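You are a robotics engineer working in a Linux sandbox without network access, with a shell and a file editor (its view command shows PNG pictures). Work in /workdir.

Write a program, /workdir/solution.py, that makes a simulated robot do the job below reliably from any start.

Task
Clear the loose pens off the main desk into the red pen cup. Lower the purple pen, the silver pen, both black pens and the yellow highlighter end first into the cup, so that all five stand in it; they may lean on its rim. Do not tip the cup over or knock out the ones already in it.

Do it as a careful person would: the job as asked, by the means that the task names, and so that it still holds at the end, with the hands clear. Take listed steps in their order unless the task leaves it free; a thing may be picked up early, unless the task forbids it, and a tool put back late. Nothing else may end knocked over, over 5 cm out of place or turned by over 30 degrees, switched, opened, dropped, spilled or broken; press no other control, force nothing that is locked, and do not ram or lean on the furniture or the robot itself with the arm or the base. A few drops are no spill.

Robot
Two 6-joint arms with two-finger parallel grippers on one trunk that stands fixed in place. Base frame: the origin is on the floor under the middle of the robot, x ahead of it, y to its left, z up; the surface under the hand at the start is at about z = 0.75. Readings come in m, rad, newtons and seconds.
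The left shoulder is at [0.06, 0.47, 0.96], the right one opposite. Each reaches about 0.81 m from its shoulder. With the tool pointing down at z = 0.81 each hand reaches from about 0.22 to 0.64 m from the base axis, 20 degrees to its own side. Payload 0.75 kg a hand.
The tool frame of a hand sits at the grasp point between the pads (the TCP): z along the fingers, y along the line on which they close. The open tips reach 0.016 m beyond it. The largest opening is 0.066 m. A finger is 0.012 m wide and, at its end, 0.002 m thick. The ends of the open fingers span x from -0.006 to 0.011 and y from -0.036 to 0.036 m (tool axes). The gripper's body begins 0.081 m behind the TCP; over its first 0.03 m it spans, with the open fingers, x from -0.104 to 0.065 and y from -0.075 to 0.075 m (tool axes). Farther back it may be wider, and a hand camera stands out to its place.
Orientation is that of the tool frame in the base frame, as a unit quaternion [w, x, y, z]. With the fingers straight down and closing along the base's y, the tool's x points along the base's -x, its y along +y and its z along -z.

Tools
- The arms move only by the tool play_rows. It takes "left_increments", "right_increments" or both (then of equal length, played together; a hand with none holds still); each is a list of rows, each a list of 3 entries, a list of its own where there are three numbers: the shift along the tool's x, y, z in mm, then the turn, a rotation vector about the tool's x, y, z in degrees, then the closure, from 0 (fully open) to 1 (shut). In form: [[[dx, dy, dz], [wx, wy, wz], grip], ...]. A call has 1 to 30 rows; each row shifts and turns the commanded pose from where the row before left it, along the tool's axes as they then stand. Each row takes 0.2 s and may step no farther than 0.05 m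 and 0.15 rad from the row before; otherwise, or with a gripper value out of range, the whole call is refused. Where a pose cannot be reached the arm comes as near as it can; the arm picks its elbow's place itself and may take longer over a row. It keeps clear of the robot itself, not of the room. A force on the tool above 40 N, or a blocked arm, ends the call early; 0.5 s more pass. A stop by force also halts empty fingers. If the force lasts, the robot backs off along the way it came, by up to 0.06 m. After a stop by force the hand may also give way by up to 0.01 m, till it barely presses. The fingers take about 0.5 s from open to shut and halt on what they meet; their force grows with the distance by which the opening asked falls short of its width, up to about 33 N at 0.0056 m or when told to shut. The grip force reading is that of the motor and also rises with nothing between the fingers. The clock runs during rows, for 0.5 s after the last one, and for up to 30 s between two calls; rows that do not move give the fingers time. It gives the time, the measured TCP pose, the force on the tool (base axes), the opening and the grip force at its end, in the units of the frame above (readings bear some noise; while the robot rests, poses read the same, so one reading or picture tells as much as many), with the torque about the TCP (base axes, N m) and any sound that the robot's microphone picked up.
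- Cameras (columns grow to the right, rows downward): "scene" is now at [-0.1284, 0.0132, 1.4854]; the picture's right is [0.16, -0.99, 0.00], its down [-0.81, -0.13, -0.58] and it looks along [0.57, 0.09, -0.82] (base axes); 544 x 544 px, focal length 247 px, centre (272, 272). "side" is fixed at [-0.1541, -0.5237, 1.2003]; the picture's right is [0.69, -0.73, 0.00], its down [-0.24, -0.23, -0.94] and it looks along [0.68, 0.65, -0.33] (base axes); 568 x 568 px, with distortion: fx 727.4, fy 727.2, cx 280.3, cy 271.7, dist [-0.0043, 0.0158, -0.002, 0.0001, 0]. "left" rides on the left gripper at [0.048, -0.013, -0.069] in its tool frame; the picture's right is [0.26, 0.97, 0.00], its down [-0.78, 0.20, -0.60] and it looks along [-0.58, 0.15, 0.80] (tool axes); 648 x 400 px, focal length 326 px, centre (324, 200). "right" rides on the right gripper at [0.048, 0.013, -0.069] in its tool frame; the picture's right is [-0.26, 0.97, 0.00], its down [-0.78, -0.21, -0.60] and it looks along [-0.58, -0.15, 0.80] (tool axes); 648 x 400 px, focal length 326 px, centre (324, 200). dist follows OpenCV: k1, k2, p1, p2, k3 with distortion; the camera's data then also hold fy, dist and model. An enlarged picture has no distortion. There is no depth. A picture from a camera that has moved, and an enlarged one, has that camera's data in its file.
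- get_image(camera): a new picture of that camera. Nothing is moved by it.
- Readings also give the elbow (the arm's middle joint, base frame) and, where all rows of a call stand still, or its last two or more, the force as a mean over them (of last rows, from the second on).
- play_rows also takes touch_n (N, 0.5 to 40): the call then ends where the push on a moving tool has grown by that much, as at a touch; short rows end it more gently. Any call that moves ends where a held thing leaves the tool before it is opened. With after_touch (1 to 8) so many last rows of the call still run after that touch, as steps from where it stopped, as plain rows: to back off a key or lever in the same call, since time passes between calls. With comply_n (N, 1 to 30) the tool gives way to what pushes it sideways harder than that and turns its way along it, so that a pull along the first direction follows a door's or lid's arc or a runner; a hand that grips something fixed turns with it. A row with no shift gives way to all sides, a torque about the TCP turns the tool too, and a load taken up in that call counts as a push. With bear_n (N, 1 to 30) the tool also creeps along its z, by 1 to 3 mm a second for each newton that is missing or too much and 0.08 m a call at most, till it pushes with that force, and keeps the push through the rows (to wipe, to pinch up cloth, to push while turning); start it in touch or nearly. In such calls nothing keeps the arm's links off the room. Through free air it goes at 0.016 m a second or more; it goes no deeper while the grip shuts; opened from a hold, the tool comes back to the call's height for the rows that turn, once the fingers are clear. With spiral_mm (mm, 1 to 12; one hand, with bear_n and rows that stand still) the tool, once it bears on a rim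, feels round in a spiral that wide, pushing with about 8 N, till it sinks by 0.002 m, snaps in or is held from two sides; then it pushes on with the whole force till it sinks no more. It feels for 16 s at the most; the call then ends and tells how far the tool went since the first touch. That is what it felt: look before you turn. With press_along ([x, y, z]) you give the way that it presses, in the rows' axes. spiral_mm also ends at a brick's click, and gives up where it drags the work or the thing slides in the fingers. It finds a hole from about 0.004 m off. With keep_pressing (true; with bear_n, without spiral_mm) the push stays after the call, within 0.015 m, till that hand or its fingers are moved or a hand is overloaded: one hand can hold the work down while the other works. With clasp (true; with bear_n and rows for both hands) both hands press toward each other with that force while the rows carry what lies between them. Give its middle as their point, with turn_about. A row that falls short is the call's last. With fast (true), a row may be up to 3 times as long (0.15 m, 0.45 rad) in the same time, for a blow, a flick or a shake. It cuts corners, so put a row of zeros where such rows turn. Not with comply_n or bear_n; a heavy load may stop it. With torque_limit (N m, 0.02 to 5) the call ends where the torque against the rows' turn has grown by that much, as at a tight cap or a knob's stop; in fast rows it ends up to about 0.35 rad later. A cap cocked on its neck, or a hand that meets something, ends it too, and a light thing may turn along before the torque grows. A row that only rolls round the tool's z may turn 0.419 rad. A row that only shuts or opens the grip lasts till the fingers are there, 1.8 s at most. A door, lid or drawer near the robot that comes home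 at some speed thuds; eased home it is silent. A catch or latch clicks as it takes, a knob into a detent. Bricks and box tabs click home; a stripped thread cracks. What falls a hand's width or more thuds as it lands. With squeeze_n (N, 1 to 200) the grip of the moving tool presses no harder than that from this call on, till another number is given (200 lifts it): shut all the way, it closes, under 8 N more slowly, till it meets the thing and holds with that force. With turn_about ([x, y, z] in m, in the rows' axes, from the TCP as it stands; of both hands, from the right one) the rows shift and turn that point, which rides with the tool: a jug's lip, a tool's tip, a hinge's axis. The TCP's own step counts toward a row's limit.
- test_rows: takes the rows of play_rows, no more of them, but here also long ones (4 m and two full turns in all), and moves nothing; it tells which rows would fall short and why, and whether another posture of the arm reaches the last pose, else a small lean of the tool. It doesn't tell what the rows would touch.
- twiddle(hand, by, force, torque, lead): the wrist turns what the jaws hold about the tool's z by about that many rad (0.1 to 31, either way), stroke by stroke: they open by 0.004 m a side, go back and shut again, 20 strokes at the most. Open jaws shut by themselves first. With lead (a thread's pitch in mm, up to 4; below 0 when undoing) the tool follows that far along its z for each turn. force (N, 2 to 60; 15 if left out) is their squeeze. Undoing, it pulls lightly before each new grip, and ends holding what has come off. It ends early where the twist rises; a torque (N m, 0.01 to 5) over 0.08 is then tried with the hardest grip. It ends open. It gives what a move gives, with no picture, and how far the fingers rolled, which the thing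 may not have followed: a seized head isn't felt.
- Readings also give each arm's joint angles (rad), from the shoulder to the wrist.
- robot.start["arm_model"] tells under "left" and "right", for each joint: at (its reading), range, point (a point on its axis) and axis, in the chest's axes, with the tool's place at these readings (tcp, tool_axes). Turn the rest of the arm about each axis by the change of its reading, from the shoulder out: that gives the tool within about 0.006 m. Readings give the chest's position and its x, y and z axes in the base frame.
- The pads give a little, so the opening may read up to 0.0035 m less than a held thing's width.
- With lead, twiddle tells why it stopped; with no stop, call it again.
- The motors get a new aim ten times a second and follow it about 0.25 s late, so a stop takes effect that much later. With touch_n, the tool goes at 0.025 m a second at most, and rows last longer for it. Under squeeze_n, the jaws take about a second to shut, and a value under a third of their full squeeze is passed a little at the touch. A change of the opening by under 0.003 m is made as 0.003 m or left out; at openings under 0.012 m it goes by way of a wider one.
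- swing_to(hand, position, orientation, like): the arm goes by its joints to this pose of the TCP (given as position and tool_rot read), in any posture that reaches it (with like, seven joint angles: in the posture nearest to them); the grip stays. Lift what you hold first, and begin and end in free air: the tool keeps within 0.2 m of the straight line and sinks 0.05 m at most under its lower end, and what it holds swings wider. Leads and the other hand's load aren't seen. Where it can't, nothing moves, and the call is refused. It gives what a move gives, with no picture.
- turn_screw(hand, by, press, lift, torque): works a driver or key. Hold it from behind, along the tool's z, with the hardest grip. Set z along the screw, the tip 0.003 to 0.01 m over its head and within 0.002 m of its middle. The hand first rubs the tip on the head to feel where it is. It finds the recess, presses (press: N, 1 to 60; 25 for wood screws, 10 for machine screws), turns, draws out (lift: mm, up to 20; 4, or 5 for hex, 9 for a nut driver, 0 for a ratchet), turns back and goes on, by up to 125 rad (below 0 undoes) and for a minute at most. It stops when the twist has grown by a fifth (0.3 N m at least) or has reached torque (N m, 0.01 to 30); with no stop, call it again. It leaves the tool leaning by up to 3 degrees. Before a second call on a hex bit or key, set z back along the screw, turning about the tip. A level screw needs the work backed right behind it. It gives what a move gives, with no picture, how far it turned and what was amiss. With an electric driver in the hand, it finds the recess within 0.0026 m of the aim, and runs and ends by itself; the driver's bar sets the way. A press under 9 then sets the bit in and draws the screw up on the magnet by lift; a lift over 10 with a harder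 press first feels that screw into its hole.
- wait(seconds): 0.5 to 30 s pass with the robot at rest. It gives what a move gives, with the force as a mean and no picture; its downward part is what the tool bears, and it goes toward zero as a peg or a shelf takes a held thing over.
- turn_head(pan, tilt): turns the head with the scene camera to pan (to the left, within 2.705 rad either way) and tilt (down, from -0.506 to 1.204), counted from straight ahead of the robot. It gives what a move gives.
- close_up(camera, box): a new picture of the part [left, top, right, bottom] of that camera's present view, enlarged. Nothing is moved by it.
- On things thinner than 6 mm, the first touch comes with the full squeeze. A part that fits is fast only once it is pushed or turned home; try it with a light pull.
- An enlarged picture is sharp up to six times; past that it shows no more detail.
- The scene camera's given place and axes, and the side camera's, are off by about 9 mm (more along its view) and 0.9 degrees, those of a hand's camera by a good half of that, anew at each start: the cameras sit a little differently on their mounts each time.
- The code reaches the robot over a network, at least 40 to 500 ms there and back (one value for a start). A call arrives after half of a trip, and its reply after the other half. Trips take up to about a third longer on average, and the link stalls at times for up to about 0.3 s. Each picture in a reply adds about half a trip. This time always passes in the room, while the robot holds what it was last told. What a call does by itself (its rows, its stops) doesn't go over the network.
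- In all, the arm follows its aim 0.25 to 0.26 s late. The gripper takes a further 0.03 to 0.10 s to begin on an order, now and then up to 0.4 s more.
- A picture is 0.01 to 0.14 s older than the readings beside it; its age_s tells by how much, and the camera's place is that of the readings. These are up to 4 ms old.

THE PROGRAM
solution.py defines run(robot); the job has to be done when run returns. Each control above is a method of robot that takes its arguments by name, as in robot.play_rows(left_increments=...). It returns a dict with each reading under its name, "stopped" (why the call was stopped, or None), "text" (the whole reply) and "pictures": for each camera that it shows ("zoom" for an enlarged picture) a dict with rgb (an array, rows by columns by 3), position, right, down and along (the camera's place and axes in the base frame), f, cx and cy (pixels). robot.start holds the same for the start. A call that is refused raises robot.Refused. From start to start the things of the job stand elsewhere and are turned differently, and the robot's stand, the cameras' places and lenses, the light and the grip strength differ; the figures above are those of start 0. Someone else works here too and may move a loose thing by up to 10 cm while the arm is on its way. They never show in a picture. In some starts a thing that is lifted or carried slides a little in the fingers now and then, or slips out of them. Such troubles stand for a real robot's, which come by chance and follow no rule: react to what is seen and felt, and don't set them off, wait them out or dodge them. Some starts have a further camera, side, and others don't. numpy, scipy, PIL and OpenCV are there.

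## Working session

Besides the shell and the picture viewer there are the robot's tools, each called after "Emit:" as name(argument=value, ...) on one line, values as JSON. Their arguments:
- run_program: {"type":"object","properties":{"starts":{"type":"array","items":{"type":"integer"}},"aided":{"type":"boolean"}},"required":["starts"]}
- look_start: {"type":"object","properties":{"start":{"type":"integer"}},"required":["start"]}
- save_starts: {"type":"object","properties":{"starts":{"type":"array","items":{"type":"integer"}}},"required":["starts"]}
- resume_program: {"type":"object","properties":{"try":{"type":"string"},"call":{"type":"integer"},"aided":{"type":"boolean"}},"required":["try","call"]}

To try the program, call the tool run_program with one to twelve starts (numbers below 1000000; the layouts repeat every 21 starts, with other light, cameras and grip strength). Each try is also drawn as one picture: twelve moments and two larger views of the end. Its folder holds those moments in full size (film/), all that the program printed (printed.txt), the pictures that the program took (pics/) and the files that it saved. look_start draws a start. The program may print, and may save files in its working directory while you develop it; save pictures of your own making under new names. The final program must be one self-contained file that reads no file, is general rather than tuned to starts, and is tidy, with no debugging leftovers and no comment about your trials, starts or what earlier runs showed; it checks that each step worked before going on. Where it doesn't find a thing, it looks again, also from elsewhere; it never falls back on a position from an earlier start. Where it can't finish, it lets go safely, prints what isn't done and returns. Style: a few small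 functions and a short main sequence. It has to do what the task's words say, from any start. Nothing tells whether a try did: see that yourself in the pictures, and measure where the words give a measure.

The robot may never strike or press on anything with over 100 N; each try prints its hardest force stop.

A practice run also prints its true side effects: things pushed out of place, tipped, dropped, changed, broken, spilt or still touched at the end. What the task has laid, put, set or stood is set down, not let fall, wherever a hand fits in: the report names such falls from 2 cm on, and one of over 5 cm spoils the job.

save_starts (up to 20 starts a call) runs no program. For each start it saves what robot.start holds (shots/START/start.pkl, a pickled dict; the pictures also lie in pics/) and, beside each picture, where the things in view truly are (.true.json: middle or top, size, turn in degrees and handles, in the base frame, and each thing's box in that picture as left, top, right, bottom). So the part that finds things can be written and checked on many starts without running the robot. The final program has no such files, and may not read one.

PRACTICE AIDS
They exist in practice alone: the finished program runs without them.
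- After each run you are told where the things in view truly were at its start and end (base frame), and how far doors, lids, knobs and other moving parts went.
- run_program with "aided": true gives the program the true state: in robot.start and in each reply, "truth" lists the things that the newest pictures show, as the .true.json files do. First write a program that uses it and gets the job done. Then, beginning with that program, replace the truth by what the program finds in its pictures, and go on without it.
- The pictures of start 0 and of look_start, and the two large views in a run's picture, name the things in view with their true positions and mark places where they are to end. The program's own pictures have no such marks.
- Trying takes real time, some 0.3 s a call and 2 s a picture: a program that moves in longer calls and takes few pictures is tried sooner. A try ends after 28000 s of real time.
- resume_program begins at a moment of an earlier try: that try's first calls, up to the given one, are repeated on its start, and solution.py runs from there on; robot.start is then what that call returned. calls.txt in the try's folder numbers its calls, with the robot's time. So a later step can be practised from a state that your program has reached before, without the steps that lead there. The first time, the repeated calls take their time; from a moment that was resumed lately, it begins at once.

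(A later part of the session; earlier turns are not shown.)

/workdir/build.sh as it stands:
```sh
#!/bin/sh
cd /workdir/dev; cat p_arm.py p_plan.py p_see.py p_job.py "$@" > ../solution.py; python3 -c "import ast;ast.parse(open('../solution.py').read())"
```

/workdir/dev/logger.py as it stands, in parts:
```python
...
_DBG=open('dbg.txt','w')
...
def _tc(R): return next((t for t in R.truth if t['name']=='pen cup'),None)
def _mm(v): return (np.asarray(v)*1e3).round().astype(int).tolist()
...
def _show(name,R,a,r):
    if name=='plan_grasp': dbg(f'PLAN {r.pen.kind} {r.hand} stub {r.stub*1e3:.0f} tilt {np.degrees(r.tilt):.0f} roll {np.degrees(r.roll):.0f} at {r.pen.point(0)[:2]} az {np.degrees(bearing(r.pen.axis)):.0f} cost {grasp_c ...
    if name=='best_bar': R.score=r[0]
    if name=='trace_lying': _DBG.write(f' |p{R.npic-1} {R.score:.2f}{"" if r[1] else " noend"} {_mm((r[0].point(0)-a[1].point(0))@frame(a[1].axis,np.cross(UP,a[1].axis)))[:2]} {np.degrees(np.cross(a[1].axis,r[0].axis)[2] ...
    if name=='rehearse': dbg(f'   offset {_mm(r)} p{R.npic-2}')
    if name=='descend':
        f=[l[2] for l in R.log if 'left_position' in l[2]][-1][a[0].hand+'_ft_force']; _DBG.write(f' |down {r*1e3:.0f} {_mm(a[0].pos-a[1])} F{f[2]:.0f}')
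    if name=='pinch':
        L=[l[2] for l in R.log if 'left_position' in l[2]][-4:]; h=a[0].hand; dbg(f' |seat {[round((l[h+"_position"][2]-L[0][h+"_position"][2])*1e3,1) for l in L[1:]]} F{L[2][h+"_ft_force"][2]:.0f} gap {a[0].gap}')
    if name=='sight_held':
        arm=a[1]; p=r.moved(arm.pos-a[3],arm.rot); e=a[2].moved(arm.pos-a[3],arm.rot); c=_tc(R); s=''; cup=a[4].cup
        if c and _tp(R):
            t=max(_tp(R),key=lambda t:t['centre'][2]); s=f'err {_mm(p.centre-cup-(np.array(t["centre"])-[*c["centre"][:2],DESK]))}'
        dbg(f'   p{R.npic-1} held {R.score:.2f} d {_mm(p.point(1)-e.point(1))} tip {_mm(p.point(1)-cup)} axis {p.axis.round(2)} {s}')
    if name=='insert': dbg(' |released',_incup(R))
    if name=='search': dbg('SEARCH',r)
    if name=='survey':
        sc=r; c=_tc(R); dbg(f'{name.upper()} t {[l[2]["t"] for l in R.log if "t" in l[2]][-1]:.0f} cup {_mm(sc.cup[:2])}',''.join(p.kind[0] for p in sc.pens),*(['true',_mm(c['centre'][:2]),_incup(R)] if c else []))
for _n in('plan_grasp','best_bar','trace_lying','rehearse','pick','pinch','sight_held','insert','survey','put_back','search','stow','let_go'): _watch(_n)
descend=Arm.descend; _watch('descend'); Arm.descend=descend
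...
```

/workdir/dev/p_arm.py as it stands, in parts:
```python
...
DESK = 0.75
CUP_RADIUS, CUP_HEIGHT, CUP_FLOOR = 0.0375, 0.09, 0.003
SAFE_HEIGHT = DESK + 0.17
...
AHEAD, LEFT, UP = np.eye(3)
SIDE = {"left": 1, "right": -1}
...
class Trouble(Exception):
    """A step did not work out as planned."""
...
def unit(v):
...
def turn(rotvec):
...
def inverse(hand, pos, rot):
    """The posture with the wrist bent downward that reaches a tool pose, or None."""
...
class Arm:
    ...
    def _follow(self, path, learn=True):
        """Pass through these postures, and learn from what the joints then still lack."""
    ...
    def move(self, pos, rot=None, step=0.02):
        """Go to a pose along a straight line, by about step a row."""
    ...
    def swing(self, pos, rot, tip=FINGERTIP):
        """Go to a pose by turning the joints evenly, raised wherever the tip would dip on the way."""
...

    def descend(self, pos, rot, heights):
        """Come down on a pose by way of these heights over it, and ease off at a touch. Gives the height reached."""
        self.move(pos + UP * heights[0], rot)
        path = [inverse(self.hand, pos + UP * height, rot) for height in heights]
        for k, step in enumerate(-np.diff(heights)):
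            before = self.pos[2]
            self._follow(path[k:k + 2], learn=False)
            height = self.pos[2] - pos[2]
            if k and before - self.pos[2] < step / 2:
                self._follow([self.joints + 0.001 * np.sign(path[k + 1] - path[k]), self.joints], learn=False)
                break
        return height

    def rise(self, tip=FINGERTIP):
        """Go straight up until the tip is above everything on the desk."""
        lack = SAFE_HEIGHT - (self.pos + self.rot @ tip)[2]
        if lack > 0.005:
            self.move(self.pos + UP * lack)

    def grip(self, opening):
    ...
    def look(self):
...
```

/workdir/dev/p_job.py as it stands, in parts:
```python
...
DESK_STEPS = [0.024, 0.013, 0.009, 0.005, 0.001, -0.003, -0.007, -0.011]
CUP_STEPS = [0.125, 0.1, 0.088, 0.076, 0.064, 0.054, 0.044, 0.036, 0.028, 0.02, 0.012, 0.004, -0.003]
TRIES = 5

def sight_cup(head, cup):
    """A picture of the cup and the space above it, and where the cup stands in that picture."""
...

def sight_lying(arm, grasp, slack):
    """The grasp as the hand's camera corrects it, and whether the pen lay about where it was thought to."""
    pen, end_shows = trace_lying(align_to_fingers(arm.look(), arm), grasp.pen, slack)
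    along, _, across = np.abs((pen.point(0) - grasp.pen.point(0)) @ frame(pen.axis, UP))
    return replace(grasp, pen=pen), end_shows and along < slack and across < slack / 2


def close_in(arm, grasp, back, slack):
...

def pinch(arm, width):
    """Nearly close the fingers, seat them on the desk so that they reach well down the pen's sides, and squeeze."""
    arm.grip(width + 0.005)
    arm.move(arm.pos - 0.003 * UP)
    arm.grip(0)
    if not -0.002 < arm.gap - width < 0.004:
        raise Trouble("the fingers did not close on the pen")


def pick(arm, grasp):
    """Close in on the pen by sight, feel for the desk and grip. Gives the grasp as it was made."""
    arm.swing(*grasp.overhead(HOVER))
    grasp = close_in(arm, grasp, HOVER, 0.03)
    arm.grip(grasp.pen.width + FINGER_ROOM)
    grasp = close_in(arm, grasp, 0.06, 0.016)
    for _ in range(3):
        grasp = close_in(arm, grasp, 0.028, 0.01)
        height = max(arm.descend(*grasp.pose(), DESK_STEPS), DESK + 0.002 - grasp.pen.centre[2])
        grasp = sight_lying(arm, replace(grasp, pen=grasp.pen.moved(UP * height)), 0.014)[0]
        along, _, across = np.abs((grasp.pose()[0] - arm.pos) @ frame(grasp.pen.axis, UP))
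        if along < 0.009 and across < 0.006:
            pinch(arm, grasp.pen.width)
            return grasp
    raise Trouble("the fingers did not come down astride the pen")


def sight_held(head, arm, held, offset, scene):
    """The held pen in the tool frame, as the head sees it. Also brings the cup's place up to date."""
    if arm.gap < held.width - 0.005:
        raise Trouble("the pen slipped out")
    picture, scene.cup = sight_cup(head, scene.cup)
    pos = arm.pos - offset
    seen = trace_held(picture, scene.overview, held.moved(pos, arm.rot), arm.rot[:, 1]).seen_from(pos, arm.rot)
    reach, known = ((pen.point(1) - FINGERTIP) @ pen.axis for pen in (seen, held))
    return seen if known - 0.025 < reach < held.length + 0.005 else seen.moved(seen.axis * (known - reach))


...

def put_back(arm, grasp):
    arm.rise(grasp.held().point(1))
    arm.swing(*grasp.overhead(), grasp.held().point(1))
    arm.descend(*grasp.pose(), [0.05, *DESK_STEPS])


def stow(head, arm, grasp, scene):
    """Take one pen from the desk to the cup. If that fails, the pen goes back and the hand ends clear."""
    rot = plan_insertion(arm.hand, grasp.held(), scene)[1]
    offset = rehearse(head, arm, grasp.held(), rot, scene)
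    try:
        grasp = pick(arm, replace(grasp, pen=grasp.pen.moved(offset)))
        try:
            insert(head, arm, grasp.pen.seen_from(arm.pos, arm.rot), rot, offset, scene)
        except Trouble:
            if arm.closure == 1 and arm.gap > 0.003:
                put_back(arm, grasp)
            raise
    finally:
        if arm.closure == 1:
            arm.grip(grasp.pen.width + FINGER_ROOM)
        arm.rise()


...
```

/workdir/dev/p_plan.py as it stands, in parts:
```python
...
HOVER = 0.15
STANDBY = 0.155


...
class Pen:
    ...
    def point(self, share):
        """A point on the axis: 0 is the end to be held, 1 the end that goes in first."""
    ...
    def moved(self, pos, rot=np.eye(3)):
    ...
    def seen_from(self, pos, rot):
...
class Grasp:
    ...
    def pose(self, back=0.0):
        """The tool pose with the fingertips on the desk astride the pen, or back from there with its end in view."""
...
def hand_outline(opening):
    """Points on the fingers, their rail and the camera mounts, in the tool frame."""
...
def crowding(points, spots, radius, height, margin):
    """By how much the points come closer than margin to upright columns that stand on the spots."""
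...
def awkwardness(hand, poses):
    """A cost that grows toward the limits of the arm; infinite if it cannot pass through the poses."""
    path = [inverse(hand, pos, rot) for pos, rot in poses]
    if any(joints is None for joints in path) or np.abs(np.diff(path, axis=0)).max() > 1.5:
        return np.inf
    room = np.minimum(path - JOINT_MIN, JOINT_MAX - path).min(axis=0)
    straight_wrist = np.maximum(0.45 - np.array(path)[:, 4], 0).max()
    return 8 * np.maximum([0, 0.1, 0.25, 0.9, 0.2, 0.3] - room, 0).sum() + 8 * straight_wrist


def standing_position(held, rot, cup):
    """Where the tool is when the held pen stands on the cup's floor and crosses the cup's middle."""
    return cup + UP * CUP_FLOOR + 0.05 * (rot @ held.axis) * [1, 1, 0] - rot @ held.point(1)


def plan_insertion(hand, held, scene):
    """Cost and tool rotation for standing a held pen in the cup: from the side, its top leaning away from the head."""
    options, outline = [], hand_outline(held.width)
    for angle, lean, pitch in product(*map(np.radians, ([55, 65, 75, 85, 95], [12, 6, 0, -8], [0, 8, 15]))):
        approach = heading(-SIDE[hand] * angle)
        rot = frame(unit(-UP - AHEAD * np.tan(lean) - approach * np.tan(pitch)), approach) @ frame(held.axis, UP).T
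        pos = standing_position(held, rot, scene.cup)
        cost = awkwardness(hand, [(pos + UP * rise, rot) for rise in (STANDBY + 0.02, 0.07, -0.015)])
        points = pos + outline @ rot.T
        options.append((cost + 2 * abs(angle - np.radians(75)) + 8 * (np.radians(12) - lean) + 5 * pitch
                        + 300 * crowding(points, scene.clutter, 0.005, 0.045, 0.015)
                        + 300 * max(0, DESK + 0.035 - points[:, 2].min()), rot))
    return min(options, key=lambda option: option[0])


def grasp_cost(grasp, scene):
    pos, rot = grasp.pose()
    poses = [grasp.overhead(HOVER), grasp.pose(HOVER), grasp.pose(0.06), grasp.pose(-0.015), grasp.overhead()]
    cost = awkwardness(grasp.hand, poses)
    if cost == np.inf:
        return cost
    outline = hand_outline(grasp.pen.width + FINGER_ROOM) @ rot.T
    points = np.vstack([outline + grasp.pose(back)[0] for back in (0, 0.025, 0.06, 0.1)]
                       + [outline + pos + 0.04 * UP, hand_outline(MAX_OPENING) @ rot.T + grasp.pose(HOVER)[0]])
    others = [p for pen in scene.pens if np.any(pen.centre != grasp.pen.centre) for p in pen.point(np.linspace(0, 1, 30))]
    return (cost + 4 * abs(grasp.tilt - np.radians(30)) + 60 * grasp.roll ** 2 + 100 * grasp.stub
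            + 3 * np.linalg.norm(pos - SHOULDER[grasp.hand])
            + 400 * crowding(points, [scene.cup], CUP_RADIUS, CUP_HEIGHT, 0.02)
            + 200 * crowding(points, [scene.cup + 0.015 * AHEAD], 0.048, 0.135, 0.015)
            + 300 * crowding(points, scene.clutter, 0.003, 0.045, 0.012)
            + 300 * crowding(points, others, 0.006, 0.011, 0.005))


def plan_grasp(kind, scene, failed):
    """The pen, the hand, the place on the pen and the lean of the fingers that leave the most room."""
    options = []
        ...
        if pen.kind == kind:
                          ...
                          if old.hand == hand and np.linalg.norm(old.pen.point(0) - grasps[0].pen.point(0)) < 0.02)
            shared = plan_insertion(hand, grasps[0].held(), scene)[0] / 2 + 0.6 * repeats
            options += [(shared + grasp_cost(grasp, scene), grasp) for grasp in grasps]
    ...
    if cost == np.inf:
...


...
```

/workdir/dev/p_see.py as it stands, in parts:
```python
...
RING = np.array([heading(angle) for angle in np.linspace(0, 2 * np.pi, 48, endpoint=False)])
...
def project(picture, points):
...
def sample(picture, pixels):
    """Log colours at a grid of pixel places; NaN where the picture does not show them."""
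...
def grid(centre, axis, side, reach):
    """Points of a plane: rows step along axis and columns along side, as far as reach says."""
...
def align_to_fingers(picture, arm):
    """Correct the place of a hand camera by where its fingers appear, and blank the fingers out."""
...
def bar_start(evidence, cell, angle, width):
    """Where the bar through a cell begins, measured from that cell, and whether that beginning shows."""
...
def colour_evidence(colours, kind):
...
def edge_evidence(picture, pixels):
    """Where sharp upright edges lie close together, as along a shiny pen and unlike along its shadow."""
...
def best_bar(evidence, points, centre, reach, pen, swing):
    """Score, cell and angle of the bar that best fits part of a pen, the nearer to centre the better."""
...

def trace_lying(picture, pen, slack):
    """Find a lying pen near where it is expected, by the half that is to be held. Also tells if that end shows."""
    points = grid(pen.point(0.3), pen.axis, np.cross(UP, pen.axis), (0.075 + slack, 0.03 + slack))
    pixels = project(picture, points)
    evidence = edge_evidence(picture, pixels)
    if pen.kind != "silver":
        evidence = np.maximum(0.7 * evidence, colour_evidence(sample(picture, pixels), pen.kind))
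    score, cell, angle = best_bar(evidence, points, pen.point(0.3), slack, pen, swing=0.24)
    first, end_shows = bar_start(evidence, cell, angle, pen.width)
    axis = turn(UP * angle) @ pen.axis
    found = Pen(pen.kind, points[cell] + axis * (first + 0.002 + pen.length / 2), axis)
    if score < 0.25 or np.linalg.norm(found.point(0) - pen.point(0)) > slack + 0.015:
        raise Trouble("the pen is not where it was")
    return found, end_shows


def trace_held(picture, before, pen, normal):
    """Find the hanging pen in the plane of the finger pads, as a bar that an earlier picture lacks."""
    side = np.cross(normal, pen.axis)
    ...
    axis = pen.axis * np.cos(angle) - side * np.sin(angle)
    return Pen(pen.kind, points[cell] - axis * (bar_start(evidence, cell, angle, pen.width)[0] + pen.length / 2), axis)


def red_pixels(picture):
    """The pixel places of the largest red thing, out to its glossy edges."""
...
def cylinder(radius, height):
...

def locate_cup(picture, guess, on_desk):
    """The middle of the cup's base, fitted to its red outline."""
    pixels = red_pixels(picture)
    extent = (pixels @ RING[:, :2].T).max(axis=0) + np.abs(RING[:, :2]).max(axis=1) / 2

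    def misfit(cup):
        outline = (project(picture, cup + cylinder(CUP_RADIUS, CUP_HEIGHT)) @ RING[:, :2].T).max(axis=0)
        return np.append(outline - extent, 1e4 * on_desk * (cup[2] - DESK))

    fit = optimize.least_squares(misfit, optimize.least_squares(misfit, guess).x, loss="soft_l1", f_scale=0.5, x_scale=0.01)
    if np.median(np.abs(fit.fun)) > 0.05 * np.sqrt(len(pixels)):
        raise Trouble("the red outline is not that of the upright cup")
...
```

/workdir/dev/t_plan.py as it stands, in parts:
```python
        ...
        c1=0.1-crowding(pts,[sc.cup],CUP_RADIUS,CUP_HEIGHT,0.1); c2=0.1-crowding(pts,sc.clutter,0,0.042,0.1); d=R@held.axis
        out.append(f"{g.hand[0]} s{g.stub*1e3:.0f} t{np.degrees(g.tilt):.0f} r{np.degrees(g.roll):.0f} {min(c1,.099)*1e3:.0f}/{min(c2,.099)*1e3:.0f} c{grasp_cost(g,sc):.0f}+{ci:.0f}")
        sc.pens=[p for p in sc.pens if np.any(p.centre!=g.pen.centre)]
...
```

```bash
cd /workdir/dev; cp p_*.py old/; python3 - <<'E'
def edit(f,*pairs):
    s=open(f).read()
    for a,b in pairs:
        if isinstance(a,tuple): i=s.index(a[0]); j=s.index(a[1],i); s=s[:i]+b+s[j:]
        else: assert a in s,(f,a); s=s.replace(a,b)
    open(f,'w').write(s)
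edit('p_arm.py',(('    def descend','    def rise'),'''    def descend(self, pos, rot, heights, way=UP):
        """Come down on a pose by way of these heights over it, and ease off at a touch. Gives the height reached."""
        self.move(pos + way * heights[0], rot)
        path = [inverse(self.hand, pos + way * height, rot) for height in heights]
        lags = [0.007]
        for k, height in enumerate(heights[1:]):
            self._follow(path[k:k + 2], learn=False)
            lags.append(self.pos[2] - pos[2] - height)
            if lags[-1] > min(lags[-3:]) + 0.005:
                self._follow([self.joints + 0.001 * np.sign(path[k + 1] - path[k]), self.joints], learn=False)
                break
        return height + lags[-1]

'''))
edit('p_plan.py',
 ('STANDBY = 0.155\n','STANDBY = 0.155\n'),
 ('[0, 0.1, 0.25, 0.9, 0.2, 0.3]','[0, 0.1, 0.45, 0.9, 0.2, 0.3]'),
 ('cup + UP * CUP_FLOOR + 0.05 * (rot @ held.axis) * [1, 1, 0]','cup + UP * CUP_FLOOR + 0.075 * (rot @ held.axis) * [1, 1, 0]'),
 ("crosses the cup's middle","crosses the middle of its mouth"),
 ('''        cost = awkwardness(hand, [(pos + UP * rise, rot) for rise in (STANDBY + 0.02, 0.07, -0.015)])''',
  '''        cost = awkwardness(hand, [(pos - rot @ held.axis * back, rot) for back in (STANDBY, 0.07, -0.025)])'''),
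 (('def grasp_cost','    pos, rot = grasp.pose()'),'''def collision_cost(points, scene):
    """A cost for coming near the cup, the pens that stand in it or the other things on the desk."""
    return (400 * crowding(points, [scene.cup], CUP_RADIUS, CUP_HEIGHT, 0.02)
            + 200 * crowding(points, [scene.cup + 0.015 * AHEAD], 0.048, 0.135, 0.015)
            + 300 * crowding(points, scene.clutter, 0.003, 0.045, 0.012))


def grasp_cost(grasp, scene):
'''),
 (('            + 400 * crowding(points, [scene.cup], CUP_RADIUS, CUP_HEIGHT, 0.02)\n            + 200 * crowding(points, [scene.cup + 0.015 * AHEAD], 0.048, 0.135, 0.015)\n            + 300 * crowding(points, scene.clutter, 0.003, 0.045, 0.012)\n','def plan_grasp'),
  '''            + collision_cost(points, scene) + 300 * crowding(points, others, 0.006, 0.011, 0.005))


def plan_lift(grasp, scene):
    """The shift that takes a gripped pen up and, as far as there is room, in from the desk's front edge."""
    pos, rot = grasp.pose()
    load = np.vstack([pos + hand_outline(grasp.pen.width) @ rot.T, grasp.pen.point(np.linspace(0, 1, 15))])
    wanted, options = np.clip(scene.cup[0] + 0.03 - pos[0], 0, 0.15), []
    for share, aside in product((1, 0.7, 0.4, 0), (0, 0.04, -0.04, 0.08, -0.08)):
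        shift = np.array([share * wanted, aside, SAFE_HEIGHT - DESK])
        points = np.vstack([load + shift * part for part in np.linspace(0.1, 1, 10)])
        options.append((awkwardness(grasp.hand, [(pos, rot), (pos + shift, rot)]) + collision_cost(points, scene)
                        + 25 * (1 - share) * wanted + 8 * abs(aside), shift))
    return min(options, key=lambda option: option[0])[1]


'''),
 ('/ 2 + 0.6 * repeats','/ 2 + 1.2 * repeats'))
edit('p_see.py',
 (('def trace_lying','def trace_held'),'''def trace_lying(picture, pen, slack):
    """Find a lying pen near where it is expected, by the half that is to be held."""
    points = grid(pen.point(0.3), pen.axis, np.cross(UP, pen.axis), (0.075 + slack, 0.03 + slack))
    pixels = project(picture, points)
    by_colour, by_edges = {"silver": (0, 1), "black": (1, 0.7)}.get(pen.kind, (1, 0))
    evidence = np.maximum(by_colour * colour_evidence(sample(picture, pixels), pen.kind),
                          by_edges * edge_evidence(picture, pixels))
    score, cell, angle = best_bar(evidence, points, pen.point(0.3), slack, pen, swing=0.24)
    axis = turn(UP * angle) @ pen.axis
    first, end_shows = bar_start(evidence, cell, angle, pen.width)
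    first = first + 0.002 if end_shows else min(first, (pen.point(0) - points[cell]) @ axis)
    found = Pen(pen.kind, points[cell] + axis * (first + pen.length / 2), axis)
    if score < 0.25 or np.linalg.norm(found.point(0) - pen.point(0)) > slack + 0.015:
        raise Trouble("the pen is not where it was")
    return found


'''),
 ('''    """Find the hanging pen in the plane of the finger pads, as a bar that an earlier picture lacks."""''',
  '''    """Find the hanging pen, as a bar in the plane of the finger pads that an earlier picture lacks."""'''),
 ('''    return Pen(pen.kind, points[cell] - axis * (bar_start(evidence, cell, angle, pen.width)[0] + pen.length / 2), axis)
''','''    known = (pen.point(1) - points[cell]) @ axis
    tip = points[cell] + axis * np.clip(-bar_start(evidence, cell, angle, pen.width)[0], known - 0.012, known + 0.045)
    ray = unit(tip - picture["position"])
    return Pen(pen.kind, tip + ray * ((pen.point(1) - tip) @ ray) - axis * pen.length / 2, axis)
'''),
 (('def locate_cup','    fit = optimize'),'''def locate_cup(picture, guess, on_desk):
    """The middle of the cup's base, fitted to its red outline; on_desk, to the near side of that only."""
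    pixels = red_pixels(picture)
    directions = RING[RING[:, 1] > (-0.2 if on_desk else -2), :2]
    extent = (pixels @ directions.T).max(axis=0) + np.abs(directions).max(axis=1) / 2

    def misfit(cup):
        outline = (project(picture, cup + cylinder(CUP_RADIUS, CUP_HEIGHT)) @ directions.T).max(axis=0)
        return np.append(outline - extent, 1e4 * on_desk * (cup[2] - DESK))

'''),
 ('> 0.05 * np.sqrt(len(pixels))','> 0.07 * np.sqrt(len(pixels))'))
edit('p_job.py',
 ('0.012, 0.004, -0.003]\nTRIES = 5','0.012, 0.006, 0,\n             -0.006, -0.012, -0.018, -0.024]\nTRIES = 6'),
 (('def sight_lying','def pinch'),'''def close_in(arm, grasp, back, slack, trust=1.0):
    """Go to a distance from the pen and correct the grasp by the hand's camera, until the pen is where it is thought."""
    for _ in range(3):
        arm.move(*grasp.pose(back))
        pen = trace_lying(align_to_fingers(arm.look(), arm), grasp.pen, slack)
        shift = pen.point(0) - grasp.pen.point(0)
        grasp = replace(grasp, pen=pen.moved((trust - 1) * shift))
        if abs(shift @ pen.axis) < slack and abs(np.cross(shift, pen.axis)[2]) < 0.6 * slack:
            return grasp
    raise Trouble("the pen does not stay in its place")


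'''),
 ('close_in(arm, grasp, HOVER, 0.03)','close_in(arm, grasp, HOVER, 0.035, trust=0.6)'),
 ('close_in(arm, grasp, 0.06, 0.016)','close_in(arm, grasp, 0.06, 0.018)'),
 ('''        grasp = sight_lying(arm, replace(grasp, pen=grasp.pen.moved(UP * height)), 0.014)[0]
''','''        grasp = replace(grasp, pen=trace_lying(align_to_fingers(arm.look(), arm), grasp.pen.moved(UP * height), 0.014))
'''),
 (('def sight_held','def put_back'),'''def sight_held(head, arm, held, rot, offset, scene):
    """Hold the pen upright beside the cup. Gives it in the tool frame as the head sees it, and updates the cup's place."""
    arm.rise(held.point(1))
    beside = scene.cup + offset + [0.03, 0.06 * SIDE[arm.hand], STANDBY]
    arm.swing(standing_position(held, rot, beside), rot, held.point(1))
    if arm.gap < held.width - 0.005:
        raise Trouble("the pen slipped out")
    picture, scene.cup = sight_cup(head, scene.cup)
    pos = arm.pos - offset
    return trace_held(picture, scene.overview, held.moved(pos, arm.rot), arm.rot[:, 1]).seen_from(pos, arm.rot)


def stand_up(head, arm, held, rot, offset, scene):
    """Turn the hand until the pen hangs as planned. Gives the pen in the tool frame and the tool's rotation."""
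    for _ in range(4):
        last, held = held, sight_held(head, arm, held, rot, offset, scene)
        if held.axis @ last.axis > np.cos(np.radians(8)):
            return held, rot
        cost, rot = plan_insertion(arm.hand, held, scene)
        if cost > 12:
            break
    raise Trouble("the pen cannot be stood up as it is held")


def insert(head, arm, held, rot, offset, scene):
    """Lower the pen along its length until it stands in the cup; where something is in the way, try beside that."""
    for x, y, allowed in ((0, 0, 0.02), (0.01, 0.008, 0.02), (-0.005, -0.011, 0.03), (-0.008, 0.008, 0.04)):
        held, rot = stand_up(head, arm, held, rot, offset, scene)
        pos, way = standing_position(held, rot, scene.cup + offset + [x, y, 0]), rot @ held.axis / (rot @ held.axis)[2]
        arm.move(pos + way * STANDBY, rot)
        height = arm.descend(pos, rot, CUP_STEPS, way)
        if height < allowed and np.linalg.norm(sight_cup(head, scene.cup)[1] - scene.cup) < 0.02:
            arm.grip(held.width + 0.01)
            arm.move(arm.pos - 0.05 * arm.rot[:, 2], step=0.01)
            return
        arm.move(pos + way * STANDBY, rot)
    raise Trouble("the pen does not go down into the cup")


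'''),
 ('''    rot = plan_insertion(arm.hand, grasp.held(), scene)[1]
''','''    lift, rot = plan_lift(grasp, scene), plan_insertion(arm.hand, grasp.held(), scene)[1]
'''),
 ('''            insert(head, arm, grasp.pen.seen_from(arm.pos, arm.rot), rot, offset, scene)
''','''            held = grasp.pen.seen_from(arm.pos, arm.rot)
            arm.move(arm.pos + lift)
            insert(head, arm, held, rot, offset, scene)
'''))
edit('logger.py',('''{"" if r[1] else " noend"} {_mm((r[0].point(0)''','''{_mm((r.point(0)'''),('np.cross(a[1].axis,r[0].axis)','np.cross(a[1].axis,r.axis)'),
 ("arm=a[1]; p=r.moved(arm.pos-a[3],arm.rot); e=a[2].moved(arm.pos-a[3],arm.rot); c=_tc(R); s=''; cup=a[4].cup","arm=a[1]; p=r.moved(arm.pos-a[4],arm.rot); e=a[2].moved(arm.pos-a[4],arm.rot); c=_tc(R); s=''; cup=a[5].cup"),
 ("    if name=='rehearse':","    if name=='plan_lift': _DBG.write(f'   lift {_mm(r[:2])}')\n    if name=='rehearse':"),("'rehearse','pick',","'rehearse','plan_lift','pick',"))
E
cd ..; ./build.sh logger.py; cd dev; sed -i 's/c{grasp_cost(g,sc):.0f}+{ci:.0f}")/c{grasp_cost(g,sc):.0f}+{ci:.0f} L{(plan_lift(g,sc)[:2]*100).round().astype(int).tolist()}".replace(", ",","))/; s/ {min(c1,.099)\*1e3:.0f}\/{min(c2,.099)\*1e3:.0f}/ {min(c1,c2,.099)*1e3:.0f}/' t_plan.py; python3 t_plan.py
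```

```text
0 5 e9 l s25 t30 r0 62 c4+1 L[13,4] | l s25 t30 r0 92 c4+1 L[15,0] | r s25 t30 r0 99 c4+2 L[15,0] | r s25 t30 r0 99 c4+2 L[14,-4] | l s19 t30 r0 67 c4+1 L[10,4] 7s
1 5 e7 l s25 t30 r0 87 c4+0 L[15,0] | l s25 t30 r0 49 c4+0 L[10,0] | r s25 t30 r0 99 c4+0 L[15,0] | r s25 t38 r0 99 c4+1 L[10,4] | r s19 t20 r0 86 c4+1 L[15,-8] 8s
2 5 e6 l s25 t30 r0 20 c4+1 L[0,0] | l s25 t30 r0 83 c4+1 L[14,0] | r s25 t30 r0 99 c4+1 L[1,0] | r s25 t30 r0 99 c4+1 L[1,0] | r s19 t30 r0 74 c4+1 L[4,0] 7s
3 5 e6 l s25 t20 r7 15 c6+0 L[6,0] | l s25 t38 r0 18 c5+0 L[7,8] | r s25 t30 r0 43 c4+0 L[6,0] | r s25 t30 r-7 99 c5+0 L[7,0] | r s19 t30 r13 23 c7+0 L[6,-4] 7s
4 5 e6 l s25 t20 r0 20 c5+0 L[0,0] | l s25 t30 r0 25 c4+0 L[8,8] | r s25 t30 r0 84 c4+0 L[10,0] | r s25 t10 r0 99 c6+1 L[12,0] | r s19 t30 r-7 79 c4+0 L[13,0] 7s
5 5 e5 l s25 t30 r0 37 c4+0 L[15,0] | l s25 t30 r0 89 c4+0 L[15,0] | r s25 t30 r-7 99 c5+0 L[15,0] | r s25 t30 r0 99 c4+0 L[15,4] | r s19 t30 r0 99 c3+0 L[12,0] 8s
6 5 e8 l s25 t20 r7 15 c6+1 L[7,0] | l s25 t30 r0 86 c4+2 L[15,8] | r s25 t30 r0 99 c4+1 L[15,0] | r s25 t20 r0 99 c5+0 L[15,0] | r s19 t30 r0 94 c4+1 L[15,0] 7s
7 5 e6 l s25 t30 r0 42 c4+0 L[9,0] | l s25 t30 r0 19 c5+0 L[2,4] | r s25 t30 r0 99 c4+0 L[2,0] | r s25 t30 r0 99 c4+0 L[0,0] | r s19 t20 r0 60 c6+1 L[8,0] 7s
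8 5 e11 l s25 t30 r-7 23 c5+0 L[1,0] | l s25 t30 r0 18 c4+0 L[5,0] | r s25 t30 r0 99 c4+0 L[11,0] | r s25 t30 r0 91 c4+0 L[1,0] | r s19 t30 r0 55 c4+0 L[6,0] 7s
9 5 e8 l s25 t20 r0 35 c5+0 L[1,0] | l s25 t30 r0 75 c4+0 L[15,0] | r s25 t30 r0 99 c4+0 L[8,0] | r s25 t30 r0 99 c4+0 L[14,0] | r s19 t20 r0 68 c4+1 L[8,0] 7s
10 5 e5 l s35 t20 r7 16 c7+1 L[0,0] | l s25 t30 r0 33 c4+0 L[5,0] | r s25 t38 r-7 99 c5+0 L[11,4] | r s25 t30 r0 99 c5+0 L[10,0] | r s19 t30 r0 90 c4+0 L[10,0] 8s
11 5 e4 l s25 t30 r7 28 c6+0 L[0,4] | l s25 t30 r0 71 c4+0 L[13,0] | r s25 t38 r0 99 c5+0 L[10,0] | r s25 t30 r-7 99 c5+0 L[11,0] | r s19 t10 r-7 55 c8+2 L[0,-4] 8s
12 5 e13 l s25 t30 r0 50 c4+2 L[15,4] | l s25 t30 r0 32 c4+2 L[7,8] | r s25 t30 r0 99 c4+3 L[15,0] | r s25 t30 r0 99 c4+3 L[15,0] | r s19 t30 r0 63 c4+2 L[11,-8] 8s
13 5 e5 l s25 t20 r0 32 c5+0 L[10,0] | l s25 t30 r0 66 c4+0 L[11,0] | r s25 t38 r0 99 c4+0 L[15,8] | r s25 t30 r-7 99 c6+0 L[6,4] | r s19 t30 r0 52 c4+0 L[10,0] 8s
14 5 e8 l s25 t30 r0 89 c6+0 L[15,0] | l s25 t30 r0 90 c4+0 L[15,0] | r s25 t30 r0 99 c4+2 L[15,0] | r s25 t30 r0 99 c4+2 L[15,0] | r s19 t30 r0 99 c3+2 L[15,0] 8s
15 5 e7 l s25 t10 r13 17 c9+1 L[0,0] | l s25 t30 r0 39 c4+0 L[10,4] | r s25 t30 r0 99 c4+0 L[8,0] | r s25 t30 r0 76 c4+0 L[1,0] | r s19 t30 r0 57 c4+0 L[8,0] 7s
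16 5 e9 l s25 t30 r0 25 c4+0 L[7,4] | l s25 t38 r-13 7 c19+0 L[0,8] | r s25 t30 r0 99 c4+1 L[13,0] | r s25 t20 r0 99 c5+0 L[7,0] | r s19 t30 r0 26 c4+1 L[7,-4] 8s
17 5 e5 l s25 t30 r0 47 c4+1 L[15,0] | l s25 t30 r0 45 c4+1 L[14,0] | r s25 t30 r0 99 c4+0 L[15,0] | r s25 t30 r0 99 c4+0 L[15,0] | l s19 t30 r7 31 c5+1 L[6,8] 8s
18 5 e6 l s45 t20 r0 16 c7+1 L[3,0] | l s25 t30 r0 29 c5+0 L[9,4] | r s25 t30 r0 99 c4+0 L[8,0] | r s25 t20 r0 99 c5+0 L[4,0] | r s19 t30 r0 86 c4+0 L[3,-4] 8s
19 5 e6 l s25 t30 r0 0 c9+1 L[4,4] | l s25 t30 r0 29 c4+1 L[6,4] | r s25 t30 r0 99 c4+2 L[15,0] | r s25 t20 r0 99 c5+1 L[15,0] | r s19 t30 r0 87 c4+2 L[15,-8] 8s
20 5 e3 l s25 t30 r0 54 c4+0 L[11,0] | l s25 t30 r0 59 c4+0 L[10,0] | r s25 t30 r0 99 c4+0 L[0,0] | r s25 t30 r0 99 c4+0 L[11,0] | r s19 t38 r13 15 c12+0 L[1,-8] 9s
```

```bash
cd /workdir; ls; ls dev runs; cat build.sh; wc -l dev/p_*.py
```

```text
build.sh
dev
pics
runs
shots
solution.py
start0
v
dev:
base.py
calls.py
d_collect.py
d_truth.py
geo.py
kin.py
layouts.py
load.py
logger.py
mont.py
moves.py
old
p_aided.py
p_arm.py
p_job.py
p_plan.py
p_see.py
rp.py
short.sh
sum.py
t_b.py
t_c2.py
t_cup.py
t_dz.py
t_e1.py
t_ev.py
t_finger.py
t_finger2.py
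t_fric.py
t_h3.py
t_hand.py
t_hand2.py
t_held.py
t_inv.py
t_l2.py
t_l3.py
t_l4.py
t_lag.py
t_lay.py
t_lying.py
t_m.py
t_m2.py
t_p2.py
t_p3.py
t_p4.py
t_p5.py
t_plan.py
t_s2.py
t_s3.py
t_s4.py
t_s5.py
t_s6.py
t_surv.py
t_surv0.py
t_sw.py
tags.py

runs:
003_start0
004_start0
005_start0
006_start0
006_start1
006_start3
006_start5
007_start0
007_start3
008_start19
009_start2
009_start4
009_start7
009_start9
010_start16
010_start2
010_start4
010_start6
010_start7
010_start9
011_start42
011_start43
011_start44
011_start45
011_start46
011_start47
011_start48
011_start49
011_start50
011_start51
011_start52
011_start53
012_start54
012_start55
012_start56
012_start57
012_start58
012_start59
012_start60
012_start61
012_start62
013_start108
013_start114
013_start118
013_start121
014_start108
014_start114
014_start118
014_start119
014_start121
014_start123
015_start107
015_start109
015_start115
015_start116
015_start120
015_start124
015_start125
015_start142
#!/bin/sh
cd /workdir/dev; cat p_arm.py p_plan.py p_see.py p_job.py "$@" > ../solution.py; python3 -c "import ast;ast.parse(open('../solution.py').read())"
  147 dev/p_aided.py
  206 dev/p_arm.py
  182 dev/p_job.py
  173 dev/p_plan.py
  246 dev/p_see.py
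  954 total
```

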